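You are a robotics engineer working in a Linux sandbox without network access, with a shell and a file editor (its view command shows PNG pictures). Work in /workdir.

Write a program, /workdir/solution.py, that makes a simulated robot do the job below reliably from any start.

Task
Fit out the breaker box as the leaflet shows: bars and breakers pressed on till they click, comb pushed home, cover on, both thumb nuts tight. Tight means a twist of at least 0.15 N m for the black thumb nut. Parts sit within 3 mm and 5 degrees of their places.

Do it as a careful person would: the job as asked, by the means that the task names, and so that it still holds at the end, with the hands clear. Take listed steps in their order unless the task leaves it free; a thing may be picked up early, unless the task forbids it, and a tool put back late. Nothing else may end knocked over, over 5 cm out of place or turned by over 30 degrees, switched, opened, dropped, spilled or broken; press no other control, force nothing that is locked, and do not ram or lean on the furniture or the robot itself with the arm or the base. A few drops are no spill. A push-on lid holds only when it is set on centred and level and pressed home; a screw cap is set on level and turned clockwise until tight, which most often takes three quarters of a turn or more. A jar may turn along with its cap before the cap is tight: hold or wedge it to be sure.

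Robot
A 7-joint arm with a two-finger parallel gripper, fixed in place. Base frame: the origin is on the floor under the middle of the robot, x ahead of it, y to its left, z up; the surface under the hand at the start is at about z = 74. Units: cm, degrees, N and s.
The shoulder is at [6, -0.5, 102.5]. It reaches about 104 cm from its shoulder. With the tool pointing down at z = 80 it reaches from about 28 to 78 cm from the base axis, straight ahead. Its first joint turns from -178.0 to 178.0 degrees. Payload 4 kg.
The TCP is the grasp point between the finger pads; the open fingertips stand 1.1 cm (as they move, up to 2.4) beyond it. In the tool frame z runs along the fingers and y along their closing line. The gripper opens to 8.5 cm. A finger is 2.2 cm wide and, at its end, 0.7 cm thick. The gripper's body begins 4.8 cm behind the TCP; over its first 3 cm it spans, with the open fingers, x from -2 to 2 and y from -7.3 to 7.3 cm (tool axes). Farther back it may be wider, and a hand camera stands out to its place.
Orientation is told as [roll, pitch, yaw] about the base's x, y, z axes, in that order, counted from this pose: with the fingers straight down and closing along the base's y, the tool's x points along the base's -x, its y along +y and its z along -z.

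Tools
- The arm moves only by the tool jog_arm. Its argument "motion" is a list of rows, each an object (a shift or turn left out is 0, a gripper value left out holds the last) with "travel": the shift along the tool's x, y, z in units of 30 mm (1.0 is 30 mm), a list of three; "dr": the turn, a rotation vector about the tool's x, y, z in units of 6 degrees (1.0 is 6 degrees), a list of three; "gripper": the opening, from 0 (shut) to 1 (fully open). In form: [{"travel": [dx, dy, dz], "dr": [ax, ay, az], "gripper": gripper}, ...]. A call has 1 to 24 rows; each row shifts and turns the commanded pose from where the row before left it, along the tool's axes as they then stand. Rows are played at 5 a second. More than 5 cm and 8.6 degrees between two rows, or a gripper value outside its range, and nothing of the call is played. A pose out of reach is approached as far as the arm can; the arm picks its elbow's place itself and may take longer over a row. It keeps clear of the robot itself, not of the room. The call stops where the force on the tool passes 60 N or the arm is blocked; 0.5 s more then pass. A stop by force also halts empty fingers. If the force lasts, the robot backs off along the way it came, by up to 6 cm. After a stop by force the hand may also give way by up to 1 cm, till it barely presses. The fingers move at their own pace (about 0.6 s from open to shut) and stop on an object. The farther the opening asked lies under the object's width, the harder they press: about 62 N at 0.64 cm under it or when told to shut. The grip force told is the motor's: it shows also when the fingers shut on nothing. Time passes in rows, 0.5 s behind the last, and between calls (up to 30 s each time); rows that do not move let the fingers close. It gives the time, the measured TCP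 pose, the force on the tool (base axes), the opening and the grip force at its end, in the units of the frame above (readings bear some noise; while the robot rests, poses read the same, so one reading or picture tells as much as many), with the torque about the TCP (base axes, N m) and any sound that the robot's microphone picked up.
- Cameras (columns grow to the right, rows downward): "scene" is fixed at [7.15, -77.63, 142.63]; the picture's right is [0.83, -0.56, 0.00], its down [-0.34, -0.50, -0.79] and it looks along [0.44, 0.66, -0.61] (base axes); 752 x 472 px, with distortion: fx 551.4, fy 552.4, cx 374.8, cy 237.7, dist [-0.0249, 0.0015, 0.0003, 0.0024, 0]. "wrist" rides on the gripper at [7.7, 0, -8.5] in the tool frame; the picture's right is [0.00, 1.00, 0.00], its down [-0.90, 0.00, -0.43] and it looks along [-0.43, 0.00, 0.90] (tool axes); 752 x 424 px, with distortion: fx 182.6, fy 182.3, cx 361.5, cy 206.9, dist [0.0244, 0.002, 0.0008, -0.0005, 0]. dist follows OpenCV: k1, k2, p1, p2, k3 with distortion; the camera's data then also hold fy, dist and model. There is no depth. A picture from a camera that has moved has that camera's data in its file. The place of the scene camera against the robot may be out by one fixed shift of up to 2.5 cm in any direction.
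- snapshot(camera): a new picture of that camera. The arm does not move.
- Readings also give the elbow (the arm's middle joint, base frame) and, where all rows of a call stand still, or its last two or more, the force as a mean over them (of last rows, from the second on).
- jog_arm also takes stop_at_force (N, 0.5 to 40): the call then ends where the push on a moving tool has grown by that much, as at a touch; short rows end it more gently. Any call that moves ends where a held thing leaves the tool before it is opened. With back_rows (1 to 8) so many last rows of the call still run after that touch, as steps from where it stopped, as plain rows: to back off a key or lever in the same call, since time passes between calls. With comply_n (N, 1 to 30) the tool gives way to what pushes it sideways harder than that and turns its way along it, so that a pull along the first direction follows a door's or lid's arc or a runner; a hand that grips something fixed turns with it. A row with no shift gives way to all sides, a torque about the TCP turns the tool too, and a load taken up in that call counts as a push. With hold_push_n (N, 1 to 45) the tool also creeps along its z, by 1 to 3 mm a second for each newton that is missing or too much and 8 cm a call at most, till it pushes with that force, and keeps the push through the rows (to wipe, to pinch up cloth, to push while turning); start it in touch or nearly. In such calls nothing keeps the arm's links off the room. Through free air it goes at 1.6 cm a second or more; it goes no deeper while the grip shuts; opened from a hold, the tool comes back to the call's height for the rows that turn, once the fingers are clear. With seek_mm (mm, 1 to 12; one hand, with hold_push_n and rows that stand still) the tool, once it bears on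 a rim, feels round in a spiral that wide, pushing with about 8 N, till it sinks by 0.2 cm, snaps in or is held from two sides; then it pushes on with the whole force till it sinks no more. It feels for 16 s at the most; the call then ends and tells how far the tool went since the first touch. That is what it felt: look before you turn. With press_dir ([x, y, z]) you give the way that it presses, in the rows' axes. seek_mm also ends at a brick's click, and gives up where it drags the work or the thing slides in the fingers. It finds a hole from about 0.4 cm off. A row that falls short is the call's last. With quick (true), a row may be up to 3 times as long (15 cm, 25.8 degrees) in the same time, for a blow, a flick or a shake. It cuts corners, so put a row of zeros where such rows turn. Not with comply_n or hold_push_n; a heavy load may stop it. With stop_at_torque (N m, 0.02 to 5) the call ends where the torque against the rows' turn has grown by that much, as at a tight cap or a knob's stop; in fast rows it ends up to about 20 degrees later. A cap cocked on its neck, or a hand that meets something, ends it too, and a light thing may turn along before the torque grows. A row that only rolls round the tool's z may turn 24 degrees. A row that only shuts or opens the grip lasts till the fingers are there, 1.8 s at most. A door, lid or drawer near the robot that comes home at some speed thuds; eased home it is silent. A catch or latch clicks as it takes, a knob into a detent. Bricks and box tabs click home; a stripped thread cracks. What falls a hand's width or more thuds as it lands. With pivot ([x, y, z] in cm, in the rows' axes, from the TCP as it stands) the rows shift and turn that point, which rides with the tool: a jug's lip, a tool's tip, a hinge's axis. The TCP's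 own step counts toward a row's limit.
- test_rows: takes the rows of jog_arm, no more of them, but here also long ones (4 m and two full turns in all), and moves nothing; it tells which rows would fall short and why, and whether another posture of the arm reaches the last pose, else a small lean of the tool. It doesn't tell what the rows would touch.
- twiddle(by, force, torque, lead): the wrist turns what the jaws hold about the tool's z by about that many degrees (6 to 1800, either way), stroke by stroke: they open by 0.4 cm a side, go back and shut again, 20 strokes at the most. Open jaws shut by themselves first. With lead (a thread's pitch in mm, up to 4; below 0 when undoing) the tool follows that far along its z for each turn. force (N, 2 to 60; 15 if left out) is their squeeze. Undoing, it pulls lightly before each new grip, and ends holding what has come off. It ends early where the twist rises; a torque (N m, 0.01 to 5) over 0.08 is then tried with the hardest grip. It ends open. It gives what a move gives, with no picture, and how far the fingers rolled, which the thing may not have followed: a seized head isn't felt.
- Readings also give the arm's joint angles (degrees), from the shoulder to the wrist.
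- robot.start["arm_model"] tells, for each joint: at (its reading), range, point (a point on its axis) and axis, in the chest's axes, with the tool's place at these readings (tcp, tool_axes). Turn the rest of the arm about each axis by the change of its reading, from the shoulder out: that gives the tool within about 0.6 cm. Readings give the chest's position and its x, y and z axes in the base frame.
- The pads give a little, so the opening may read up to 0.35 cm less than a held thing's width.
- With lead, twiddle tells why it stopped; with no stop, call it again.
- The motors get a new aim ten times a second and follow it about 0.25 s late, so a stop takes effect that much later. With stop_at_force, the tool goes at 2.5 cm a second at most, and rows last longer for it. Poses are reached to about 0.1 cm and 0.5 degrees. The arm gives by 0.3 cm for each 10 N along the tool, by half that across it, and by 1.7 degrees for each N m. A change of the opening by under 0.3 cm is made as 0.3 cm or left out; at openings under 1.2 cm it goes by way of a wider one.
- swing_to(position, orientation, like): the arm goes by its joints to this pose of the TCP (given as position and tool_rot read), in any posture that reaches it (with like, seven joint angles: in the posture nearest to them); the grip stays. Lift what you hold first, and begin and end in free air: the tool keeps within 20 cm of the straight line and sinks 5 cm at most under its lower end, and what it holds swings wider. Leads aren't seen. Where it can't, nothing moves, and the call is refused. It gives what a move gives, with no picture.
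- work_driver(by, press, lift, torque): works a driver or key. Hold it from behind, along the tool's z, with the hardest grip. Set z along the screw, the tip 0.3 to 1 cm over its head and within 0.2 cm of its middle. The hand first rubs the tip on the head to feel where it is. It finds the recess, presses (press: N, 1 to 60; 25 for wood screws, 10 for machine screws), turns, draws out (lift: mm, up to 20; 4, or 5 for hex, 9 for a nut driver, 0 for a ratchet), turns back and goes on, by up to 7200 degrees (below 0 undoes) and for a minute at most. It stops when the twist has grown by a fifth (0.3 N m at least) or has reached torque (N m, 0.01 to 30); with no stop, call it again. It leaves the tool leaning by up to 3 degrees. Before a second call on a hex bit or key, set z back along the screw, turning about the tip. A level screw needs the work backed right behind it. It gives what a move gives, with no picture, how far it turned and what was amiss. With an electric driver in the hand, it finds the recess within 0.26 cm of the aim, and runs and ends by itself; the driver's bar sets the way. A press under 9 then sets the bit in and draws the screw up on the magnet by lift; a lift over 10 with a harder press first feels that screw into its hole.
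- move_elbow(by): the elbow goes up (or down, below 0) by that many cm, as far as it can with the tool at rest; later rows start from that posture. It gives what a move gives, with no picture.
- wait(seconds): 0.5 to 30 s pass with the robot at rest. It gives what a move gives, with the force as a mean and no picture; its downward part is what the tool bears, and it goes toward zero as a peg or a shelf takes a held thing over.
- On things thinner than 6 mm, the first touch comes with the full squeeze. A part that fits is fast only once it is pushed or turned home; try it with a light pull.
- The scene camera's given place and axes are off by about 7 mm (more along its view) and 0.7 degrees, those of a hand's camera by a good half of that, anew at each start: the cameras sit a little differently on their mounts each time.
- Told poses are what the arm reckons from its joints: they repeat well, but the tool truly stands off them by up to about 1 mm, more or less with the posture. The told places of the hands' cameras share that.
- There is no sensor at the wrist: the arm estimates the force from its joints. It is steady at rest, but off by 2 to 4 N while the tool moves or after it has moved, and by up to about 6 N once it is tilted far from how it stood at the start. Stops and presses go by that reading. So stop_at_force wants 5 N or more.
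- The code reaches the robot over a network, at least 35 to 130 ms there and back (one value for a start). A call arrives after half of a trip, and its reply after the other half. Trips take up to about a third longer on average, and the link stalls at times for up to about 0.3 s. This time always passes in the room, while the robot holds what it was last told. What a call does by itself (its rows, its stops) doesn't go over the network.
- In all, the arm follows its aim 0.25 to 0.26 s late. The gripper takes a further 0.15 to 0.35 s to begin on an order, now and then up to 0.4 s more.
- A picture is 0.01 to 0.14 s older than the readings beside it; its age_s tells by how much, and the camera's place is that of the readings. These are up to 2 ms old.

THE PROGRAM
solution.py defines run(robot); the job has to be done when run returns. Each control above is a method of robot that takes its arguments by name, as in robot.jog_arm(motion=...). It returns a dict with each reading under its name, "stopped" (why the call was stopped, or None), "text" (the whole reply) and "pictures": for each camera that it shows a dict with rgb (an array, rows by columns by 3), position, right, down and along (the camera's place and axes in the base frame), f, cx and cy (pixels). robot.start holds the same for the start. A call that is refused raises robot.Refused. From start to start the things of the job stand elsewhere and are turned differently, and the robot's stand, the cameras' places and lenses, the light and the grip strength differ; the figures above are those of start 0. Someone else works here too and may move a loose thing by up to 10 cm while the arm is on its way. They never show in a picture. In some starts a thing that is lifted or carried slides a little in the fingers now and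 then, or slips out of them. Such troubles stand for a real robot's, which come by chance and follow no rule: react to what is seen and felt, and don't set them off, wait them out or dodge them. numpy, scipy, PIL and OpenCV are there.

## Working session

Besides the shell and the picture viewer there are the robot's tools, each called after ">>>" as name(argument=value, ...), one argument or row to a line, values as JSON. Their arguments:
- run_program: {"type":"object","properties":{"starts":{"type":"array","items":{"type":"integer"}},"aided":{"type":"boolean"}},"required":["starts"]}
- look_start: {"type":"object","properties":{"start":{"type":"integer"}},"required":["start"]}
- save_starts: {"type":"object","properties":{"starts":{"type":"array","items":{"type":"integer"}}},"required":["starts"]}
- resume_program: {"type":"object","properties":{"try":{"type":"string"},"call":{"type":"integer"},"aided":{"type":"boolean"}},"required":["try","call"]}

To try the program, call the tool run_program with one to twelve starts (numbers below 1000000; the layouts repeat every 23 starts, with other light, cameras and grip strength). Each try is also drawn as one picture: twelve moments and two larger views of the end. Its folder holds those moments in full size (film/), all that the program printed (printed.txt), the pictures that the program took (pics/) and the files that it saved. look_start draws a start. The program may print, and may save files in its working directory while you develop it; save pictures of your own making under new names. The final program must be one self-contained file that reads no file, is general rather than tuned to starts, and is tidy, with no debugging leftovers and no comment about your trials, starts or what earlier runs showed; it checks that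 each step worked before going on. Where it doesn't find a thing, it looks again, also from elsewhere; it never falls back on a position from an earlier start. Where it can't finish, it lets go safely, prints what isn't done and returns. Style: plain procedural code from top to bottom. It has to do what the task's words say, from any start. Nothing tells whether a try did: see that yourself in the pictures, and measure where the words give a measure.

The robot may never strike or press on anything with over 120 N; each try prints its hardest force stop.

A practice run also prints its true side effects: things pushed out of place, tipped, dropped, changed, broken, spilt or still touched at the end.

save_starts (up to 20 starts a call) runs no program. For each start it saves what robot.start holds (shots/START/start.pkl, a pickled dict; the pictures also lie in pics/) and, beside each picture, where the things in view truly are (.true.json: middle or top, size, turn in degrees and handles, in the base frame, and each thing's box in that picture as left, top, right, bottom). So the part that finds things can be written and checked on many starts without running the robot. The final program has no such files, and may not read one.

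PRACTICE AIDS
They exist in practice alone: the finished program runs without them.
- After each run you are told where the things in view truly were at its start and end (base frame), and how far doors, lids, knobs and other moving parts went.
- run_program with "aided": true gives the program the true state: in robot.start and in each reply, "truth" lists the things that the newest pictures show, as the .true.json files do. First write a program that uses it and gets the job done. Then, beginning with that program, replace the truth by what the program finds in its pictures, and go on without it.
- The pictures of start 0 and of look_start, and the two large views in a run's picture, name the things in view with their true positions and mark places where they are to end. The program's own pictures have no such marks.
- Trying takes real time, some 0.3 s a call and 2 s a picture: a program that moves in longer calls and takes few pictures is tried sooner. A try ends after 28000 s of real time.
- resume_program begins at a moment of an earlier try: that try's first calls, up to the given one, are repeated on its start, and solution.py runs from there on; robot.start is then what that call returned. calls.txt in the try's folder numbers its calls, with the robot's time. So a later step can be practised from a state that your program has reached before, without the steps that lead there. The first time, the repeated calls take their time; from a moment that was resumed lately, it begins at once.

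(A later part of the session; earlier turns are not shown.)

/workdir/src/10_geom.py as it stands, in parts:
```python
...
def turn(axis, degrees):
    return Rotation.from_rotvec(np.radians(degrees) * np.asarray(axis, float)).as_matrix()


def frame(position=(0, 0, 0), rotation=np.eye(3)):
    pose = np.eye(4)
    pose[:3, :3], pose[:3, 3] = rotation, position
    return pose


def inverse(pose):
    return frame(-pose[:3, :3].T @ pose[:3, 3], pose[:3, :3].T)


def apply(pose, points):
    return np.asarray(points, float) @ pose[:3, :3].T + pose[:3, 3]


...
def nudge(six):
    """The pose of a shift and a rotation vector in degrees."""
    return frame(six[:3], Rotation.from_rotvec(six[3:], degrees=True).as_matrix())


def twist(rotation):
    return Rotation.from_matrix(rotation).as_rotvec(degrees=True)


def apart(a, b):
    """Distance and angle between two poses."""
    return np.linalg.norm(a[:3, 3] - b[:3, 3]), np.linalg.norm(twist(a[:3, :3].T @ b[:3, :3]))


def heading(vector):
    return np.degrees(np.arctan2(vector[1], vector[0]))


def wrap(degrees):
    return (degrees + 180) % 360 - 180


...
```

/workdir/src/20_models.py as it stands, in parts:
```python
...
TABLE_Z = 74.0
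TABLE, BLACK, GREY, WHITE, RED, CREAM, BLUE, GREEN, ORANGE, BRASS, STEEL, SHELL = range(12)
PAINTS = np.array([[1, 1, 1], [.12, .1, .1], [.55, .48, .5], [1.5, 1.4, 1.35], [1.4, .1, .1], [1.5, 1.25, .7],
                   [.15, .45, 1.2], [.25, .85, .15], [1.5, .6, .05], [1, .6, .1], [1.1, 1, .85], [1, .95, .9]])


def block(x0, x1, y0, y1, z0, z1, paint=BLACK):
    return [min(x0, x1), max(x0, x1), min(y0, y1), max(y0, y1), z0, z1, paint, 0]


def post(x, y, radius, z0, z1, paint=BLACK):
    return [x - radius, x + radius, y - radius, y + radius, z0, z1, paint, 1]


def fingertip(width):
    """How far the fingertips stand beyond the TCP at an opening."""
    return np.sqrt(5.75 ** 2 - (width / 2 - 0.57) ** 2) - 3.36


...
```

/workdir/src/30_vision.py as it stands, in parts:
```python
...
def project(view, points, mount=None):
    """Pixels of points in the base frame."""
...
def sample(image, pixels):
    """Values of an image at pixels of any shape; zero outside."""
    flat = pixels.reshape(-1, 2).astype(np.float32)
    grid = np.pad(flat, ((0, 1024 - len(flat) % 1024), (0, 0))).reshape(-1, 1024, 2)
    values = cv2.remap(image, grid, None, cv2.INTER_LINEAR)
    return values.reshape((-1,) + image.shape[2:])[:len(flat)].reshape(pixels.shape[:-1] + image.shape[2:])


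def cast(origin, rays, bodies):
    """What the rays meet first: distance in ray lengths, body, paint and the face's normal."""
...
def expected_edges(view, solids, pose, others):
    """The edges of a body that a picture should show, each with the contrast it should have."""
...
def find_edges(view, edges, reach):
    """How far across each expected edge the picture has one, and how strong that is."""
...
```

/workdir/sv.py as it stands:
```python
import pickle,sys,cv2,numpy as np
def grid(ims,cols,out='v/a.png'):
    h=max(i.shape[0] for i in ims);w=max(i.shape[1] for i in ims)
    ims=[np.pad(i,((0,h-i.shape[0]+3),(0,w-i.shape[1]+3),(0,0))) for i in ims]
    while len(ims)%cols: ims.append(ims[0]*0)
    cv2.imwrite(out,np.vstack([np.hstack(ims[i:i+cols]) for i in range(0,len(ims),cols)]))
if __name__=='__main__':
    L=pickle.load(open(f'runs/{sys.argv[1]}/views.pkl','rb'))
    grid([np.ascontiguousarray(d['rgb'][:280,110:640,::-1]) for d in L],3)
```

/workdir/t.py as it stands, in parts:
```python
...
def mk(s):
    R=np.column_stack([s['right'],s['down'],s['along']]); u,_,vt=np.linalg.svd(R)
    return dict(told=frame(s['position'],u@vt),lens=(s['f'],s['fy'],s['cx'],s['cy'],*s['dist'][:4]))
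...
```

View /workdir/v/a.png

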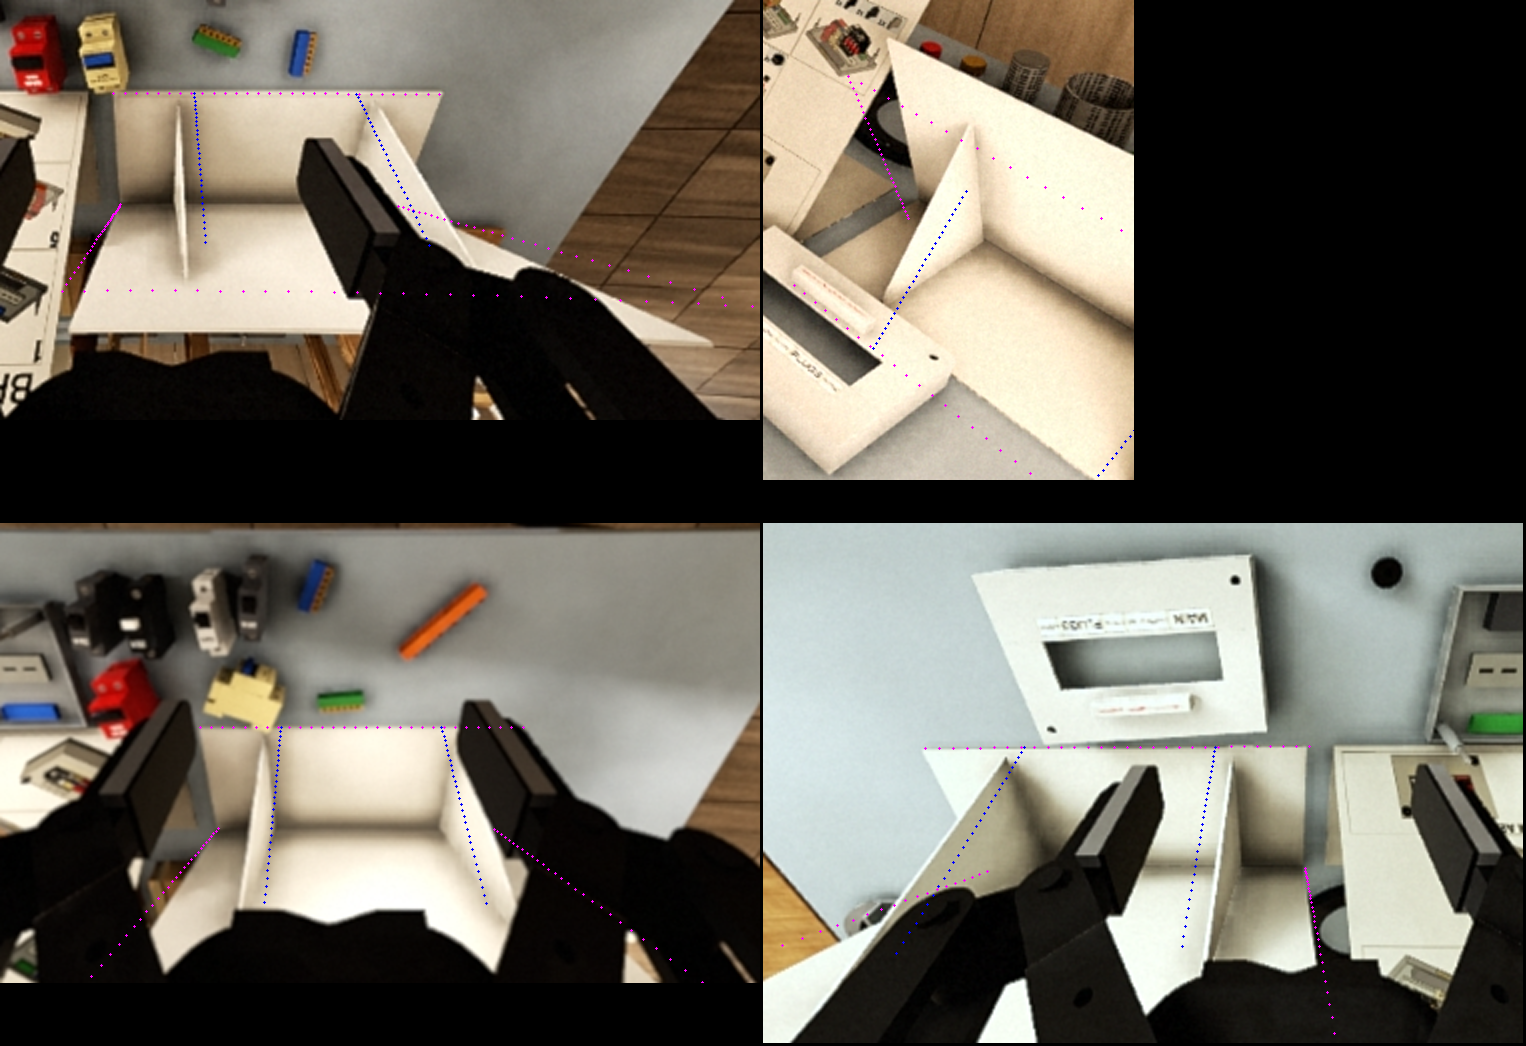

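```bash
cd /workdir; cat >> t.py <<'E'
from scipy.optimize import least_squares
d=pickle.load(open('shots/0/start.pkl','rb'))['pictures']; v=mk(d['wrist']); s=mk(d['scene'])
def back(v,uv,f,x0): return least_squares(lambda x:project(v,np.array(f(x)))-uv,x0).x.round(1)
W=lambda a,b:np.array([280+a/2,170+b/2]); S=lambda a,b:np.array([520+(a-763)/1.6,140+b/1.6])
print('top corner',back(v,W(70,331),lambda x:[x[0],x[1],100.5],[75,10]),back(v,W(712,343),lambda x:[x[0],x[1],100.5],[75,50]))
print('strut foot',back(v,W(179,105),lambda x:[x[0],x[1],74.4],[75,10]),back(v,W(372,103),lambda x:[x[0],x[1],74.4],[75,50]))
print('strut top',back(s,S(970,124),lambda x:[x[0],-47.5,x[1]],[75,90]),'foot',back(s,S(886,297),lambda x:[x[0],x[1],74.4],[75,-50]),'corner',back(s,S(889,38),lambda x:[x[0],x[1],100.5],[75,-50]))
print('main top',back(s,np.array([451,63]),lambda x:[x[0],x[1],100.5],[75,0]),back(s,np.array([626,137]),lambda x:[x[0],x[1],100.5],[75,-30]),'foot',back(s,np.array([527,281]),lambda x:[x[0],x[1],74.3],[75,-30]))
E
python t.py
```

```text
top corner [72.2 10.1] [71.8 52.1]
strut foot [69.6 18.6] [69.2 43.7]
strut top [73.1 98.7] foot [ 74.4 -44.9] corner [ 76.6 -35.8]
main top [85.8  9.9] [ 87.6 -32.6] foot [ 73.  -30.3]
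```

```bash
cd /workdir
python - <<'E'
s=open('/workdir/src/20_models.py').read()
i=s.index('def fingertip')
s=s[:i]+'''def base_solids():
    solids = [block(-11, 11, -8, 8, 0, 0.8, SHELL), block(-8.2, 8.2, -1.75, 1.75, 0.8, 1.4, STEEL),
              block(-4, 7.6, -7.7, -4.12, 0.8, 2, GREY)]
    solids += [block(x - 0.7, x + 0.7, -0.24, 0.24, 1.4, 1.42) for x in np.arange(-3, 4) * 2.2]
    for s in (-1, 1):
        solids += [block(-11, 11, s * 7.7, s * 8, 0, 1.8, SHELL), block(s * 10.7, s * 11, -8, 8, 0, 1.8, SHELL),
                   post(s * 9.7, s * 6.4, 0.6, 0.8, 5.5, SHELL), post(s * 9.7, s * 6.4, 0.3, 5.5, 7.6, STEEL)]
    for x, paint in ((-4.5, BLUE), (3.5, GREEN)):
        solids += [block(x - 3.1, x + 3.1, 5.25, 7.35, 0.8, 1.2, paint)]
        solids += [block(x + s * 2.85, x + s * 3.1, 5.25, 7.35, 0.8, 1.5, paint) for s in (-1, 1)]
    return solids


def breaker_solids(half, paint, lever):
    return [block(-half, half, -4, -1.8, 0, 0.6, paint), block(-half, half, 1.8, 4, 0, 0.6, paint),
            block(-half, half, -3.1, 4, 0.6, 4.5, paint), block(-half, half, -4, 0, 0.6, 1.6, paint),
            block(-half, half, -4, 0, 2.05, 4.5, paint), block(-half, half, -2.25, 2.25, 4.5, 6.4, paint),
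            block(0.2 - half, half - 0.2, -1.7, 0.1, 6.4, 6.43), block(0.35 - half, half - 0.35, -1.5, -0.7, 6.4, 7.1, lever)]


def bar_solids(paint):
    return [block(-2.8, 2.8, -0.7, 0.7, 0, 1.4, paint), block(-2.6, 2.6, -0.4, 0.4, 1.4, 2.2, BRASS)]


def comb_solids():
    teeth = [block(x - 0.25, x + 0.25, 0.6, 1.5, 0.5, 0.7, COPPER) for x in np.arange(-2.5, 3) * 1.8]
    return [block(-5.5, 5.5, -0.6, 0.6, 0, 1.6, ORANGE)] + teeth


def cover_solids():
    solids = [block(-4.45, 4.45, 3.15, 4.55, 4, 5.5, WHITE)]
    for s in (-1, 1):
        solids += [block(-11, 11, s * 2.35, s * 8, 3.75, 4, WHITE), block(s * 7.4, s * 11, -8, 8, 3.75, 4, WHITE),
                   block(-11, 11, s * 7.7, s * 8, 0, 4, WHITE), block(s * 10.7, s * 11, -8, 8, 0, 4, WHITE),
                   post(s * 9.7, s * 6.4, 0.37, 4, 4.02)]
    return solids


SOLIDS = {name: np.array(solids, float) for name, solids in {
    'base': base_solids(), 'cover': cover_solids(), 'comb': comb_solids(),
    'blue bar': bar_solids(BLUE), 'green bar': bar_solids(GREEN),
    'main switch': breaker_solids(1.78, RED, BLACK), 'earth leakage unit': breaker_solids(1.78, CREAM, BLUE),
    'white breaker': breaker_solids(0.88, WHITE, BLACK), 'black breaker': breaker_solids(0.88, BLACK, WHITE),
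    'first grey breaker': breaker_solids(0.88, GREY, BLACK), 'second grey breaker': breaker_solids(0.88, GREY, BLACK),
    'first nut': [post(0, 0, 1.24, 0, 1.4)], 'second nut': [post(0, 0, 1.24, 0, 1.4)]}.items()}


'''+s[i:]+'\n'
s=s.replace("STEEL, SHELL = range(12)","STEEL, SHELL, COPPER = range(13)").replace("[1, .95, .9]])","[1, .95, .9], [.8, .15, .05]])")
open('/workdir/src/20_models.py','w').write(s)
E
cat > src/32_fit.py <<'E'

def bodies_but(*names):
    return [(SOLIDS[name], pose) for name, pose in world['poses'].items() if name not in names]


def edge_equations(view, name, pose, reach):
    """Misfits of a thing's edges in a picture, their weights, and how they change with its pose and the camera's."""
    edges = expected_edges(view, SOLIDS[name], pose, bodies_but(name))
    if not len(edges['local']):
        return np.zeros(0), np.zeros(0), np.zeros((0, 12))
    misfit, strength = find_edges(view, edges, reach)
    points = apply(pose, edges['local'])
    gradient = ((project(view, points[:, None] + 0.01 * np.eye(3)) - edges['pixels'][:, None])
                * edges['across'][:, None]).sum(2) * 100
    rates = []
    for sign, axes in ((1, pose), (-1, view['told'] @ world['mount'])):
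        along = sign * gradient @ axes[:3, :3]
        rates += [along, np.radians(np.cross(apply(inverse(axes), points), along))]
    return misfit, np.clip(strength / 0.4, 0, 1) * (strength > 0.07), np.hstack(rates)


def fit(poses, views, reaches, slack=ON_TABLE, axes=np.eye(3), calibrate=False):
    """Refines poses by the edges in the views. slack: how far shifts and turns about the given axes may go."""
    poses, size = dict(poses), 6 * len(poses) + 6
    prior, gone = np.zeros((size, size)), np.zeros(size)
    for k, pose in enumerate(poses.values()):
        own = np.kron(np.eye(2), axes.T @ pose[:3, :3]) / np.array(slack)[:, None]
        prior[6 * k:6 * k + 6, 6 * k:6 * k + 6] = own.T @ own
    prior[-6:, -6:] = np.diag(np.array([0.25] * 3 + [0.4] * 3) ** -2.0) * (1 if calibrate else 1e12)
    for reach in reaches:
        misfits, weights, rates = [], [], []
        for k, (name, pose) in enumerate(poses.items()):
            for view in views:
                misfit, weight, rate = edge_equations(view, name, pose, reach)
                wide = np.zeros((len(rate), size))
                wide[:, 6 * k:6 * k + 6], wide[:, -6:] = rate[:, :6], rate[:, 6:]
                misfits.append(misfit), weights.append(weight), rates.append(wide)
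        misfit, weight, rate = np.concatenate(misfits), np.concatenate(weights), np.vstack(rates)
        step = np.zeros(size)
        for softness in (1, 0.6, 0.4, 0.3, 0.3):
            trust = weight / (1 + ((misfit - rate @ step) / (softness * reach)) ** 2)
            step = np.linalg.solve((rate.T * trust) @ rate + prior, (rate.T * trust) @ misfit - prior @ gone)
        gone += step
        poses = {name: pose @ nudge(step[6 * k:6 * k + 6]) for k, (name, pose) in enumerate(poses.items())}
        world['mount'] = world['mount'] @ nudge(step[-6:])
    return poses
E
cat > dv.py <<'E'
import pickle,glob,sys,time
from sv import grid
ON_TABLE=(3,3,.02,.05,.05,15)
DOWN=__import__('numpy').diag([-1.,1,-1])
for f in sorted(glob.glob('src/[123]*.py')): exec(compile(open(f).read(),f,'exec'))
world={'mount':np.eye(4),'poses':{}}
def mk(s):
    R=np.column_stack([s['right'],s['down'],s['along']]); u,_,vt=np.linalg.svd(R)
    free=np.zeros((424,752),np.float32); free[4:236,4:-4]=1
    v=dict(told=frame(s['position'],u@vt),lens=(s['f'],s['fy'],s['cx'],s['cy'],*s['dist'][:4]),free=free,rgb=s['rgb'],tag=s['tag'])
    g=np.stack(np.meshgrid(np.arange(36,84,1.),np.arange(-60,60,1.),[74.]),-1).reshape(-1,3)
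    px=project(v,g); px=px[sample(free,px)>.99]; c=sample(s['rgb'].astype(np.float32),px); c=c[c.mean(1)>45]
    b=c[:,2]/(c[:,0]+5); v['table']=np.median(c[b>np.percentile(b,75)],0)
    v['image']=s['rgb'].astype(np.float32)/v['table']
    return v
TN={'base':'base','cover':'cover','comb':'comb','blue':'blue bar','green':'green bar','red':'main switch','leak':'earth leakage unit','white':'white breaker','black b':'black breaker','grey':'grey breaker','nut':'nut'}
def truth(L):
    T={}
    for t in {(t['name'],tuple(t['centre'])):t for d in L for t in d['truth']}.values():
        for k,n in TN.items():
            if k in t['name']:
                if n in('grey breaker','nut'): n=('second ' if 'first '+n in T else 'first ')+n
                T[n]=t; break
    return T
def centre(n,p):
    s=SOLIDS[n]; return apply(p,(s[:,0:6:2].min(0)+s[:,1:6:2].max(0))/2)
def tposes(n,t):
    Rs=[np.eye(3)] if not t['tilt'] else [turn(X,90),turn(X,-90)] if 'bar' in n else [turn(Y,90),turn(Y,-90)]
    out=[]
    for R in Rs:
        for dy in((0,) if not t['tilt'] else (0,90,180,270)):
            p=frame([0,0,0],turn(Z,t['yaw']+dy)@R); p[:3,3]=t['centre']-centre(n,p)
            s=SOLIDS[n]; p[2,3]+=74-min(apply(p,s[:,0:6:2])[:,2].min(),apply(p,s[:,1:6:2])[:,2].min()); out.append(p)
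    return out
E
cat > t.py <<'E'
exec(open('dv.py').read())
ST={}
for r in sorted(glob.glob('runs/021*/views.pkl')):
    L=pickle.load(open(r,'rb')); world['mount']=np.eye(4); V=[mk(s) for s in L]; T=truth(L); t0=time.time()
    world['poses']={n:tposes(n,t)[0] for n,t in T.items() if not t['tilt']}
    P=fit({'base':world['poses']['base']},V,(4,3,2,1.5),calibrate=True); world['poses'].update(P); m1=world['mount'].copy()
    P=fit(world['poses'],V,(3,2,1.5),calibrate=True); world['poses'].update(P); m=world['mount']
    e=np.array([centre(n,p)-T[n]['centre'] for n,p in P.items()])
    print(r[9:16],m1[:3,3].round(2),twist(m1[:3,:3]).round(2),m[:3,3].round(2),twist(m[:3,:3]).round(2),'err',e.mean(0).round(2)[:2],e.std(0).round(2)[:2],'tab',np.min([v['table'] for v in V],0).round(),np.max([v['table'] for v in V],0).round(),round(time.time()-t0))
    for v in V[7:]:
        uv=np.stack(np.meshgrid(np.arange(200,530,2.),np.arange(6,234,2.)),-1); c=v['told']@m
        rays=np.concatenate([(uv-v['lens'][2:4])/v['lens'][:2],np.ones(uv.shape[:2]+(1,))],-1).reshape(-1,3)@c[:3,:3].T
        d,o,p,nn=cast(eye(v),rays,bodies_but()); px=project(v,eye(v)+rays); col=sample(v['image'],px)
        P2=(p+20*(nn[:,2]<.5)+40*o).reshape(uv.shape[:2]).astype(np.float32); inner=(cv2.erode(P2,np.ones((2,2)))==cv2.dilate(P2,np.ones((2,2)))).ravel()
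        for k in range(1,13):
            for up in(1,0):
                s=inner&(p==k)&((nn[:,2]>.5)==up)
                if s.sum()>5: ST.setdefault((k,up),{}).setdefault(r,[]).append(col[s])
def feat(c): c=c+.1; return np.log(np.stack([c.mean(-1),c[...,0]/c[...,1],c[...,2]/c[...,1]],-1))
nm='TABLE BLACK GREY WHITE RED CREAM BLUE GREEN ORANGE BRASS STEEL SHELL COPPER'.split()
for (k,up),D in sorted(ST.items()):
    M=np.array([np.median(np.vstack(c),0) for c in D.values()]); F=feat(M); A=feat(np.vstack([np.vstack(c) for c in D.values()]))
    print(nm[k],up,np.median(M,0).round(2),'between',F.std(0).round(2),'all',(1.48*np.median(abs(A-np.median(A,0)),0)).round(2))
E
export OMP_NUM_THREADS=1 OPENBLAS_NUM_THREADS=1; python t.py
```

```text
start24 [ 0.16 -0.19 -0.2 ] [-0.14 -0.05  0.13] [ 0.15 -0.19 -0.15] [-0.09 -0.03  0.14] err [-0.07  0.05] [0.02 0.04] tab [115. 117. 117.] [173. 176. 169.] 4
start25 [0.31 0.25 0.43] [ 0.02 -0.21 -0.28] [0.25 0.2  0.63] [ 0.01 -0.09 -0.26] err [0.04 0.02] [0.03 0.05] tab [117. 126. 134.] [183. 192. 200.] 4
start26 [-0.29  0.21  0.29] [0.15 0.1  0.12] [-0.24  0.07  0.27] [-0.43  0.16 -0.16] err [0.09 0.01] [0.14 0.13] tab [156. 161. 150.] [254. 254. 252.] 3
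start27 [-0.3  -0.05 -0.35] [-0.3  -0.12 -0.15] [-0.31 -0.06 -0.3 ] [-0.28 -0.1  -0.12] err [ 0.05 -0.08] [0.04 0.04] tab [133. 130. 127.] [254. 254. 241.] 4
start28 [ 0.03 -0.31  0.1 ] [-0.25 -0.02  0.08] [ 0.04 -0.29  0.15] [-0.17 -0.03  0.08] err [0.03 0.09] [0.03 0.02] tab [119. 123. 124.] [214. 218. 216.] 3
start29 [ 0.4  -0.22 -0.57] [ 0.07 -0.14 -0.  ] [ 0.4  -0.25 -0.54] [ 0.05 -0.11 -0.  ] err [0.1  0.01] [0.03 0.06] tab [114. 112. 104.] [191. 193. 182.] 3
start30 [-0.    0.13 -0.51] [0.21 0.48 0.19] [ 0.01  0.14 -0.49] [0.25 0.45 0.18] err [-0.04  0.13] [0.05 0.04] tab [109. 116. 112.] [185. 195. 190.] 4
start34 [ 0.1  -0.08 -0.24] [0.51 0.11 0.06] [ 0.12 -0.27 -0.33] [ 0.18  0.2  -0.07] err [-0.03  0.05] [0.04 0.04] tab [124. 129. 130.] [190. 198. 198.] 3
start37 [-0.14 -0.55 -0.3 ] [-1.19  0.19 -0.01] [-0.08 -0.5  -0.33] [-1.08  0.11 -0.06] err [-0.08 -0.02] [0.15 0.15] tab [148. 151. 148.] [205. 207. 203.] 3
start40 [ 0.29  0.11 -0.01] [-0.43 -0.29 -0.08] [0.25 0.32 0.34] [-0.1  -0.33  0.01] err [-0.06  0.03] [0.06 0.14] tab [137. 145. 156.] [169. 178. 191.] 3
start43 [ 0.06 -0.03 -0.38] [-0.22 -0.01 -0.05] [ 0.08  0.03 -0.3 ] [-0.02 -0.07 -0.03] err [-0.19  0.17] [0.11 0.03] tab [117. 132. 138.] [175. 194. 199.] 3
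start44 [ 0.22 -0.02  0.5 ] [-0.17 -0.29  0.23] [ 0.24 -0.02  0.58] [-0.11 -0.33  0.22] err [-0.05  0.02] [0.03 0.02] tab [130. 134. 136.] [210. 214. 218.] 4
BLACK 0 [0.05 0.04 0.04] between [0.09 0.02 0.03] all [0.2  0.04 0.05]
BLACK 1 [0.11 0.09 0.07] between [0.1  0.03 0.03] all [0.45 0.06 0.06]
GREY 0 [0.27 0.25 0.23] between [0.15 0.01 0.02] all [0.52 0.03 0.04]
GREY 1 [0.34 0.32 0.31] between [0.12 0.01 0.03] all [0.21 0.02 0.03]
WHITE 0 [0.84 0.75 0.65] between [0.16 0.01 0.02] all [0.4  0.02 0.04]
WHITE 1 [1.31 1.23 1.17] between [0.13 0.02 0.02] all [0.15 0.02 0.03]
RED 0 [0.91 0.11 0.08] between [0.13 0.08 0.03] all [0.48 0.24 0.07]
RED 1 [1.2  0.17 0.12] between [0.08 0.13 0.04] all [0.2  0.38 0.08]
CREAM 0 [0.93 0.73 0.41] between [0.15 0.02 0.03] all [0.4  0.06 0.07]
CREAM 1 [1.31 1.14 0.75] between [0.08 0.01 0.03] all [0.15 0.02 0.07]
BLUE 0 [0.13 0.22 0.48] between [0.21 0.13 0.05] all [0.31 0.13 0.08]
BLUE 1 [0.23 0.57 1.13] between [0.14 0.05 0.07] all [0.18 0.06 0.07]
GREEN 0 [0.11 0.41 0.1 ] between [0.47 0.37 0.34] all [0.54 0.36 0.36]
GREEN 1 [0.33 0.86 0.3 ] between [0.13 0.1  0.09] all [0.21 0.05 0.05]
ORANGE 0 [0.94 0.47 0.21] between [0.26 0.21 0.26] all [0.23 0.17 0.35]
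ORANGE 1 [1.36 0.73 0.23] between [0.16 0.19 0.29] all [0.16 0.17 0.12]
BRASS 1 [0.93 0.74 0.43] between [0.24 0.03 0.03] all [0.34 0.06 0.17]
STEEL 0 [0.86 0.79 0.72] between [0.15 0.02 0.02] all [0.25 0.02 0.02]
STEEL 1 [1.   0.92 0.82] between [0.11 0.01 0.01] all [0.16 0.01 0.01]
SHELL 0 [0.53 0.52 0.49] between [0.16 0.08 0.03] all [0.41 0.02 0.03]
SHELL 1 [0.79 0.76 0.71] between [0.12 0.01 0.01] all [0.31 0.01 0.02]
COPPER 1 [0.82 0.37 0.14] between [0.34 0.08 0.23] all [0.38 0.18 0.38]
```

```bash
cd /workdir; cat > t2.py <<'E'
exec(open('dv.py').read())
for r in ('26','27','37','40'):
    L=pickle.load(open(f'runs/021_start{r}/views.pkl','rb')); V=[mk(s) for s in L]; print([int(v['table'][1]) for v in V],[round(s['age_s'],2) for s in L])
    if r=='26': ims=[np.ascontiguousarray(L[i]['rgb'][:280,110:640,::-1]) for i in(1,3,6,8,10,12)]
    if r=='27': ims+=[np.ascontiguousarray(L[i]['rgb'][:280,110:640,::-1]) for i in(0,3,6)]
grid(ims,3)
E
python t2.py
```

```text
[196, 226, 244, 164, 161, 184, 207, 253, 253, 200, 176, 167, 171, 163] [0.04, 0.03, 0.05, 0.03, 0.04, 0.02, 0.03, 0.02, 0.05, 0.04, 0.04, 0.03, 0.05, 0.05]
[183, 193, 173, 141, 129, 171, 165, 211, 253, 201, 184, 175, 200, 204] [0.03, 0.04, 0.02, 0.04, 0.04, 0.02, 0.03, 0.03, 0.02, 0.02, 0.04, 0.04, 0.02, 0.03]
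[170, 201, 183, 151, 151, 175, 154, 199, 177, 175, 178, 181, 202, 206] [0.02, 0.03, 0.02, 0.02, 0.04, 0.04, 0.05, 0.04, 0.02, 0.03, 0.03, 0.02, 0.01, 0.04]
[173, 178, 158, 144, 153, 146, 152, 163, 154, 163, 153, 164, 163, 162] [0.06, 0.03, 0.04, 0.04, 0.03, 0.05, 0.04, 0.02, 0.04, 0.03, 0.05, 0.05, 0.05, 0.04]
```

View /workdir/v/a.png

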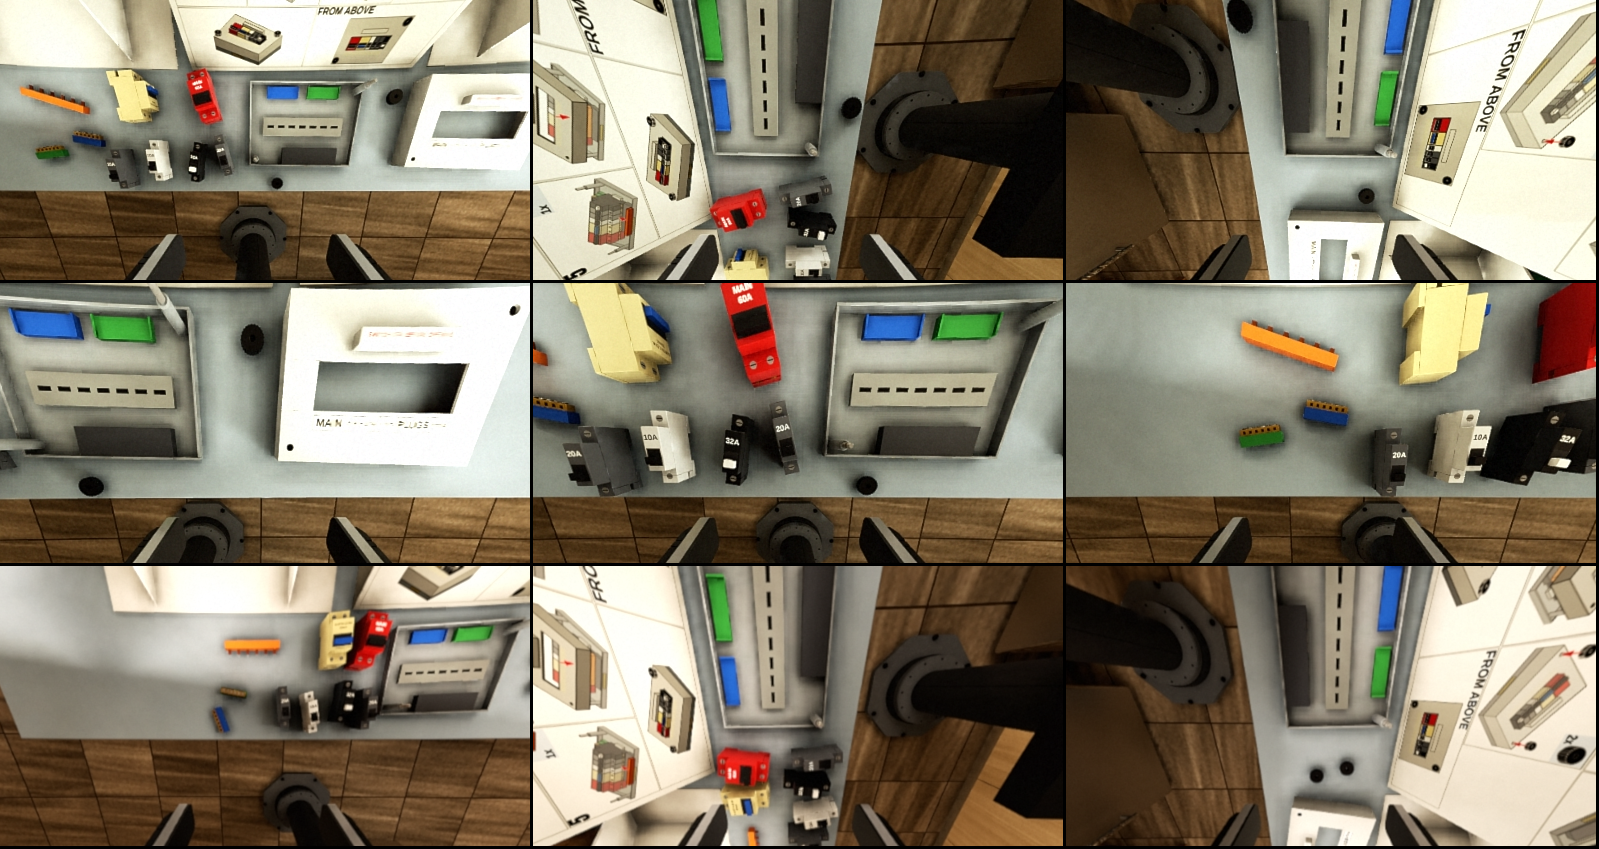

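```bash
cd /workdir; python - <<'E'
s=open('src/20_models.py').read()
i=s.index('PAINTS = '); j=s.index('def block')
s=s[:i]+'''PAINTS = np.array([[1, 1, 1], [.11, .09, .08], [.38, .36, .35], [1.35, 1.27, 1.2], [1.2, .17, .12], [1.3, 1.14, .75],
                   [.23, .57, 1.13], [.33, .86, .3], [1.36, .7, .2], [.75, .5, .17], [1, .92, .82], [.82, .79, .74],
                   [.7, .25, .1]])


'''+s[j:]
s=s.replace('''def fingertip''','''# The ways a thing can rest on the table, upright first.
RESTS = {name: [np.eye(3)] + [turn(axis, angle) for axis, angle in (
    () if name in ('base', 'cover') or 'nut' in name else
    ((X, 90), (X, 180)) if 'bar' in name or name == 'comb' else ((Y, 90), (Y, -90)))] for name in SOLIDS}


def corners(solids):
    return solids[:, [(i, j, k) for i in (0, 1) for j in (2, 3) for k in (4, 5)]]


def resting(name, rotation, x=0.0, y=0.0):
    """The pose of a thing on the table with its middle over x, y."""
    points = corners(SOLIDS[name]).reshape(-1, 3)
    middle = rotation @ (points.min(0) + points.max(0)) / 2
    return frame([x - middle[0], y - middle[1], TABLE_Z - (points @ rotation[2]).min()], rotation)


def middle_of(name, pose):
    points = corners(SOLIDS[name]).reshape(-1, 3)
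    return apply(pose, (points.min(0) + points.max(0)) / 2)


def fingertip''')
open('src/20_models.py','w').write(s)
E
cat > src/34_find.py <<'E'

def tones(colours):
    """Brightness and two hue values of colours."""
    colours = colours + 0.1
    return np.log(np.stack([colours.mean(-1), colours[..., 0] / colours[..., 1], colours[..., 2] / colours[..., 1]], -1))


def likeness(seen, paint):
    tone = tones(PAINTS[paint])
    hue = 0.04 + 0.2 * np.linalg.norm(tone[1:])
    return 1 / (1 + (((seen - tone) / [0.3, hue, hue]) ** 2).sum(-1) / 4) ** 2


def table_grid(low, high, z=TABLE_Z):
    return np.stack(np.meshgrid(np.arange(low[0], high[0], CELL), np.arange(low[1], high[1], CELL), [z], indexing='ij'), -1)[:, :, 0]


def top_view(views, grid):
    """The tones at a grid of points, each mostly from the pictures that look straightest down on it."""
    total, weights = np.zeros(grid.shape), np.zeros(grid.shape[:2] + (1,))
    for view in views:
        pixels, rays = project(view, grid), eye(view) - grid
        weight = (sample(view['free'], pixels) * rays[..., 2] ** 4 / (rays ** 2).sum(-1) ** 4)[..., None]
        total += weight * sample(view['image'], pixels)
        weights += weight
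    return tones(np.where(weights > 0, total / np.maximum(weights, 1e-30), [0, 5, 5]))


def template(name, rotation):
    """Points on and around a resting thing as seen from above, with paints and weights; around it they count against."""
    pose = resting(name, rotation)
    half = apply(pose, corners(SOLIDS[name]).reshape(-1, 3))[:, :2].max(0) + 1
    grid = table_grid(-half, half).reshape(-1, 3)
    origin = np.array([0, 0, TABLE_Z + 1e4])
    depth, owner, paint, _ = cast(origin, grid - origin, [(SOLIDS[name], pose)])
    on = owner == 0
    grid[on, 2] += np.round(1e4 * (1 - depth[on]), 1)
    share = np.bincount(paint[on], minlength=len(PAINTS))
    weight = np.where(on, np.maximum(share[paint], 1) ** -0.5 / np.sqrt(share).sum(), -0.8 / (~on).sum())
    paint[~on] = share.argmax()
    grid[~on, 2] = np.median(grid[on, 2])
    chosen = np.random.default_rng(0).choice(len(grid), 300, p=np.abs(weight) / np.abs(weight).sum())
    return grid[chosen], paint[chosen], np.sign(weight[chosen]) * np.abs(weight).sum() / 300


def candidates(name, views, low, high, layers):
    """Poses between low and high where the colours suit a thing, with their scores, the best first."""
    rim = 15
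    stride = 3 if name in ('base', 'cover') else 2
    cells = table_grid(low - rim, high + rim)
    columns, skip = cells.shape[1], int(rim / CELL)
    spots = np.arange(cells.size // 3).reshape(cells.shape[:2])[skip:-skip:stride, skip:-skip:stride].ravel()
    cells = cells.reshape(-1, 3)
    for solids, pose in bodies_but(name):
        local, box = apply(inverse(pose), cells[spots] + 0.5 * Z), corners(solids).reshape(-1, 3)
        spots = spots[((local < box.min(0) - 0.3) | (local > box.max(0) + 0.3)).any(1)]
    found = []
    for rest in RESTS[name]:
        points, paints, weights = template(name, rest)
        kinds, layer = np.unique(np.c_[points[:, 2].round(1), paints], axis=0, return_inverse=True)
        for z in set(kinds[:, 0]) - set(layers):
            layers[z] = top_view(views, table_grid(low - rim, high + rim, z))
        maps = np.concatenate([likeness(layers[z], int(paint)).ravel() for z, paint in kinds]).astype(np.float32)
        for yaw in range(0, 1 if 'nut' in name else 360, 10):
            steps = np.round(points @ turn(Z, yaw).T / CELL).astype(int)
            offsets = layer.ravel() * len(cells) + steps[:, 0] * columns + steps[:, 1]
            best = spots[np.argsort(maps[spots[:, None] + offsets[:30]] @ weights[:30])[-60:]]
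            scores = maps[best[:, None] + offsets] @ weights
            found += [(scores[k], turn(Z, yaw) @ rest, *cells[best[k], :2]) for k in np.argsort(scores)[-20:]]
    distinct = []
    for score, rotation, x, y in sorted(found, key=lambda entry: -entry[0])[:300]:
        pose = resting(name, rotation, x, y)
        if len(distinct) < 6 and all(np.max(np.divide(apart(pose, other), (2, 25))) > 1 for _, other in distinct):
            distinct.append((score, pose))
    return distinct


def support(name, pose, views):
    """The share of a thing's expected edges that the views show, and the number of those edges."""
    misfit, weight = (np.concatenate(part) for part in zip(*[edge_equations(view, name, pose, 2)[:2] for view in views]))
    return (np.minimum(2 * weight, 1) * np.exp(-0.5 * (misfit / 0.8) ** 2)).sum() / (len(misfit) + 3), len(misfit)


def nearest_views(views, point, count):
    return sorted(views, key=lambda view: np.linalg.norm(eye(view) - point) + 99 * (1 - sample(view['free'], project(view, point))))[:count]


def find(name, views, low, high, layers):
    """Searches the views for a thing on the table between low and high; returns a score and its pose."""
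    results = []
    for score, pose in candidates(name, views, low, high, layers):
        if results and score < 0.55 * results[0][2]:
            break
        near = nearest_views(views, pose[:3, 3], 3)
        pose = fit({name: pose}, near, (4, 3, 2))[name]
        results.append((score + support(name, pose, near)[0], pose, score))
    if DEBUG is not None: DEBUG[name]=results
    return max(results, key=lambda result: result[0])[:2]
E
python - <<'E'
s=open('/workdir/dv.py').read()
s=s.replace("c=c[c.mean(1)>45]","c=c[(c.mean(1)>45)&(c.max(1)<240)]").replace("DOWN=","CELL=.25;DEBUG={}\nDOWN=")
open('/workdir/dv.py','w').write(s)
E
cat > t.py <<'E'
exec(open('dv.py').read())
ORDER=['comb','main switch','earth leakage unit','blue bar','green bar','black breaker','white breaker','first grey breaker','second grey breaker','first nut','second nut']
def report(n,T):
    res=DEBUG[n]; best=max(res,key=lambda r:r[0]); p=best[1]; c=centre(n,p)
    t=min([T[k] for k in T if k.split()[-1]==n.split()[-1] and k.split()[-2:]==n.split()[-2:] or ('nut' in n and 'nut' in k)],key=lambda t:np.linalg.norm(c-t['centre']))
    e=np.linalg.norm(c-t['centre']); dy=wrap(heading(p[:3,0])-t['yaw']) if not t['tilt'] and 'nut' not in n else 0
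    if 'bar' in n: dy=wrap(2*dy)/2
    other=[r[0] for r in res if np.linalg.norm(centre(n,r[1])-c)>2 and ('grey' not in n and 'nut' not in n or 'second' in n)]; flip=[r[0] for r in res if np.linalg.norm(centre(n,r[1])-c)<=2 and apart(r[1],p)[1]>20 and not('bar' in n and not t['tilt'])]
    return f"{n[:5]} {best[2]:.2f}+{best[0]-best[2]:.2f}"+(f" o{best[0]-max(other):.2f}" if other else '')+(f" f{best[0]-max(flip):.2f}" if flip and best[0]-max(flip)<.1 else '')+(f" BAD{e:.1f},{dy:.0f}" if e>.5 or abs(dy)>4 else '')
for r in sorted(glob.glob('runs/021*/views.pkl'))[int(sys.argv[1])::2]:
    L=pickle.load(open(r,'rb')); world['mount']=np.eye(4); V=[mk(s) for s in L]; T=truth(L); t0=time.time(); world['poses']={}; out=[]; lay={}
    for n in('base','cover'):
        world['poses'][n]=find(n,V[:3],np.array([42,-62]),np.array([80,62]),lay)[1]; out.append(report(n,T))
    world['poses'].update(fit({'base':world['poses']['base']},V,(5,4,3,2),calibrate=True))
    xf=min(t['centre'][0] for d in L for t in d['truth'] if 'leaflet' in t['name'])-9.65; lay={}; t1=time.time()
    for n in ORDER:
        world['poses'][n]=find(n,V[7:],np.array([xf-28,-62]),np.array([xf,62]),lay)[1]; out.append(report(n,T))
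    print(r[9:16],round(t1-t0),round(time.time()-t1),' | '.join(out),flush=True)
    pickle.dump(dict(world,xf=xf),open(r.replace('views','found'),'wb'))
E
export OMP_NUM_THREADS=1 OPENBLAS_NUM_THREADS=1; python t.py 0 > o0.txt 2>&1 & python t.py 1 > o1.txt 2>&1; wait; cat o0.txt o1.txt
```

```text
start24 3 6 base 0.24+0.61 o0.43 | cover 0.43+0.83 f0.07 | comb 0.56+0.47 o0.22 f0.01 | main  0.28+0.43 o0.27 | earth 0.31+0.41 o0.12 BAD0.6,-0 | blue  0.32+0.76 o0.46 | green 0.48+0.69 o0.49 | black 0.34+0.22 o0.06 f0.05 BAD3.2,-150 | white 0.34+0.41 o0.13 BAD60.8,-27 | first 0.30+0.18 f0.04 BAD3.0,-72 | secon 0.29+0.14 o0.02 f0.01 BAD3.1,170 | first 0.28+0.57 | secon 0.27+0.52
start26 4 7 base 0.22+0.40 o0.20 BAD1.7,2 | cover 0.23+0.21 o0.02 BAD27.0,52 | comb 0.43+0.62 f0.04 BAD1.3,-0 | main  0.36+0.21 o0.01 f0.07 BAD2.6,110 | earth 0.51+0.57 o0.46 BAD1.3,0 | blue  0.27+0.55 o0.33 BAD1.3,0 | green 0.29+0.64 o0.48 f0.03 BAD1.2,0 | black 0.35+0.17 o0.04 f0.00 BAD4.6,-57 | white 0.42+0.26 o0.15 f0.01 BAD61.7,14 | first 0.30+0.15 f0.01 BAD3.1,-124 | secon 0.27+0.18 o0.09 f0.02 BAD3.8,-157 | first 0.28+0.49 BAD0.9,0 | secon 0.25+0.35 o0.12 BAD1.2,0
start28 4 7 base 0.38+0.75 o0.70 | cover 0.54+0.82 o0.56 f0.02 BAD0.1,-180 | comb 0.37+0.58 f0.08 | main  0.65+0.66 | earth 0.60+0.83 | blue  0.42+0.75 o0.50 | green 0.48+0.71 | black 0.29+0.19 o0.03 f0.05 BAD2.8,-160 | white 0.38+0.20 o0.03 f0.04 BAD22.7,105 | first 0.37+0.19 f0.06 BAD3.1,-145 | secon 0.35+0.17 o0.02 f0.06 BAD3.1,-173 | first 0.30+0.53 | secon 0.29+0.53 o0.43
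start30 4 7 base 0.20+0.55 o0.23 BAD0.6,0 | cover 0.58+0.52 f0.03 BAD0.6,-180 | comb 0.36+0.51 o0.10 f0.00 BAD1.1,0 | main  0.32+0.57 o0.37 | earth 0.39+0.73 o0.49 | blue  0.41+0.67 o0.62 | green 0.36+0.79 o0.42 | black 0.25+0.26 o0.02 f0.01 BAD2.7,-82 | white 0.37+0.48 o0.21 BAD53.4,90 | first 0.31+0.19 BAD2.7,-30 | secon 0.33+0.12 o0.00 f0.00 BAD4.8,-33 | first 0.36+0.51 | secon 0.35+0.19 BAD49.0,0
start37 4 7 base 0.24+0.48 o0.26 BAD0.9,0 | cover 0.46+0.48 o0.43 f0.07 BAD1.3,180 | comb 0.48+0.50 f0.02 BAD0.7,179 | main  0.32+0.30 o0.05 f0.06 BAD0.5,-5 | earth 0.40+0.43 f0.07 | blue  0.31+0.51 f0.09 BAD0.5,0 | green 0.37+0.48 | black 0.34+0.25 o0.02 f0.09 BAD3.1,-22 | white 0.39+0.20 o0.08 f0.03 BAD64.6,81 | first 0.38+0.28 BAD2.9,31 | secon 0.38+0.24 o0.11 f0.00 BAD2.9,156 | first 0.31+0.39 | secon 0.31+0.35
start43 4 7 base 0.39+0.68 o0.56 BAD0.5,-0 | cover 0.30+0.82 o0.77 | comb 0.48+0.69 o0.37 f0.07 | main  0.39+0.47 o0.31 | earth 0.43+0.24 o0.10 f0.02 BAD2.0,-85 | blue  0.35+0.81 o0.70 | green 0.44+0.66 f0.05 | black 0.30+0.44 o0.33 | white 0.33+0.68 o0.68 | first 0.37+0.17 f0.05 BAD3.6,-0 | secon 0.34+0.12 o0.07 f0.04 BAD3.1,101 | first 0.35+0.58 | secon 0.24+0.54 o0.40
start25 4 7 base 0.35+0.59 o0.30 | cover 0.35+0.44 o0.38 | comb 0.41+0.77 | main  0.37+0.20 f0.05 BAD1.8,-151 | earth 0.46+0.25 f0.06 BAD2.2,39 | blue  0.40+0.74 o0.54 | green 0.50+0.77 o0.43 | black 0.31+0.23 f0.03 BAD2.9,-4 | white 0.34+0.29 o0.11 f0.08 BAD19.2,89 | first 0.37+0.20 f0.03 BAD2.9,119 | secon 0.34+0.23 o0.18 f0.06 BAD2.7,-25 | first 0.33+0.61 | secon 0.37+0.50
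start27 4 8 base 0.26+0.74 o0.59 BAD0.5,-0 | cover 0.21+0.23 o0.04 BAD55.3,170 | comb 0.49+0.68 f0.04 | main  0.19+0.15 o0.02 f0.01 BAD9.1,-70 | earth 0.17+0.11 o0.06 f0.02 BAD5.8,-168 | blue  0.18+0.74 o0.39 | green 0.18+0.77 | black 0.37+0.20 f0.05 BAD3.8,153 | white 0.31+0.15 o0.01 BAD65.5,78 | first 0.31+0.18 f0.01 BAD3.2,-73 | secon 0.28+0.13 o0.05 BAD9.0,77 | first 0.37+0.64 | secon 0.33+0.57 o0.44
start29 4 8 base 0.20+0.21 o0.02 BAD12.8,-93 | cover 0.50+0.69 f0.05 BAD0.7,180 | comb 0.42+0.67 o0.33 f0.09 BAD0.9,0 | main  0.18+0.17 o0.02 f0.00 BAD4.1,87 | earth 0.39+0.34 o0.04 f0.07 BAD1.2,1 | blue  0.54+0.37 BAD25.0,0 | green 0.63+0.35 f0.08 BAD47.2,0 | black 0.30+0.21 o0.03 f0.00 BAD3.2,19 | white 0.39+0.13 o0.07 f0.10 BAD71.2,43 | first 0.28+0.17 f0.05 BAD5.7,-136 | secon 0.26+0.17 o0.03 f0.02 BAD2.8,30 | first 0.31+0.58 BAD0.7,0 | secon 0.30+0.57 o0.45 BAD0.7,0
start34 4 7 base 0.33+0.68 o0.37 BAD0.7,0 | cover 0.46+0.66 f0.06 BAD0.7,-180 | comb 0.49+0.62 f0.03 | main  0.73+0.58 | earth 0.64+0.69 | blue  0.25+0.78 o0.58 | green 0.15+0.89 o0.56 | black 0.33+0.24 f0.04 BAD2.9,33 | white 0.44+0.03 o0.01 f0.01 BAD19.9,-115 | first 0.33+0.19 f0.02 BAD3.8,57 | secon 0.32+0.15 o0.01 f0.02 BAD3.4,-161 | first 0.23+0.52 | secon 0.27+0.48 o0.26
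start40 4 7 base 0.27+0.53 o0.47 BAD0.5,-0 | cover 0.39+0.46 f0.01 BAD0.6,180 | comb 0.42+0.38 f0.01 | main  0.60+0.69 | earth 0.50+0.62 | blue  0.42+0.74 f0.05 | green 0.11+0.57 o0.40 | black 0.30+0.33 o0.17 f0.01 | white 0.38+0.51 o0.34 | first 0.37+0.19 f0.02 BAD2.7,116 | secon 0.34+0.19 f0.00 BAD2.9,44 | first 0.20+0.46 | secon 0.17+0.47 o0.42
start44 4 6 base 0.31+0.63 o0.47 | cover 0.54+0.52 o0.31 f0.05 BAD0.4,-179 | comb 0.50+0.76 f0.08 | main  0.40+0.59 o0.45 | earth 0.50+0.81 o0.53 | blue  0.21+0.72 o0.39 BAD17.4,0 | green 0.23+0.30 o0.00 f0.00 BAD2.4,0 | black 0.31+0.25 o0.01 f0.07 BAD3.6,-22 | white 0.39+0.84 o0.69 | first 0.43+0.17 f0.01 BAD2.7,-170 | secon 0.37+0.23 o0.06 BAD8.3,-112 | first 0.28+0.57 | secon 0.24+0.56 o0.45
```

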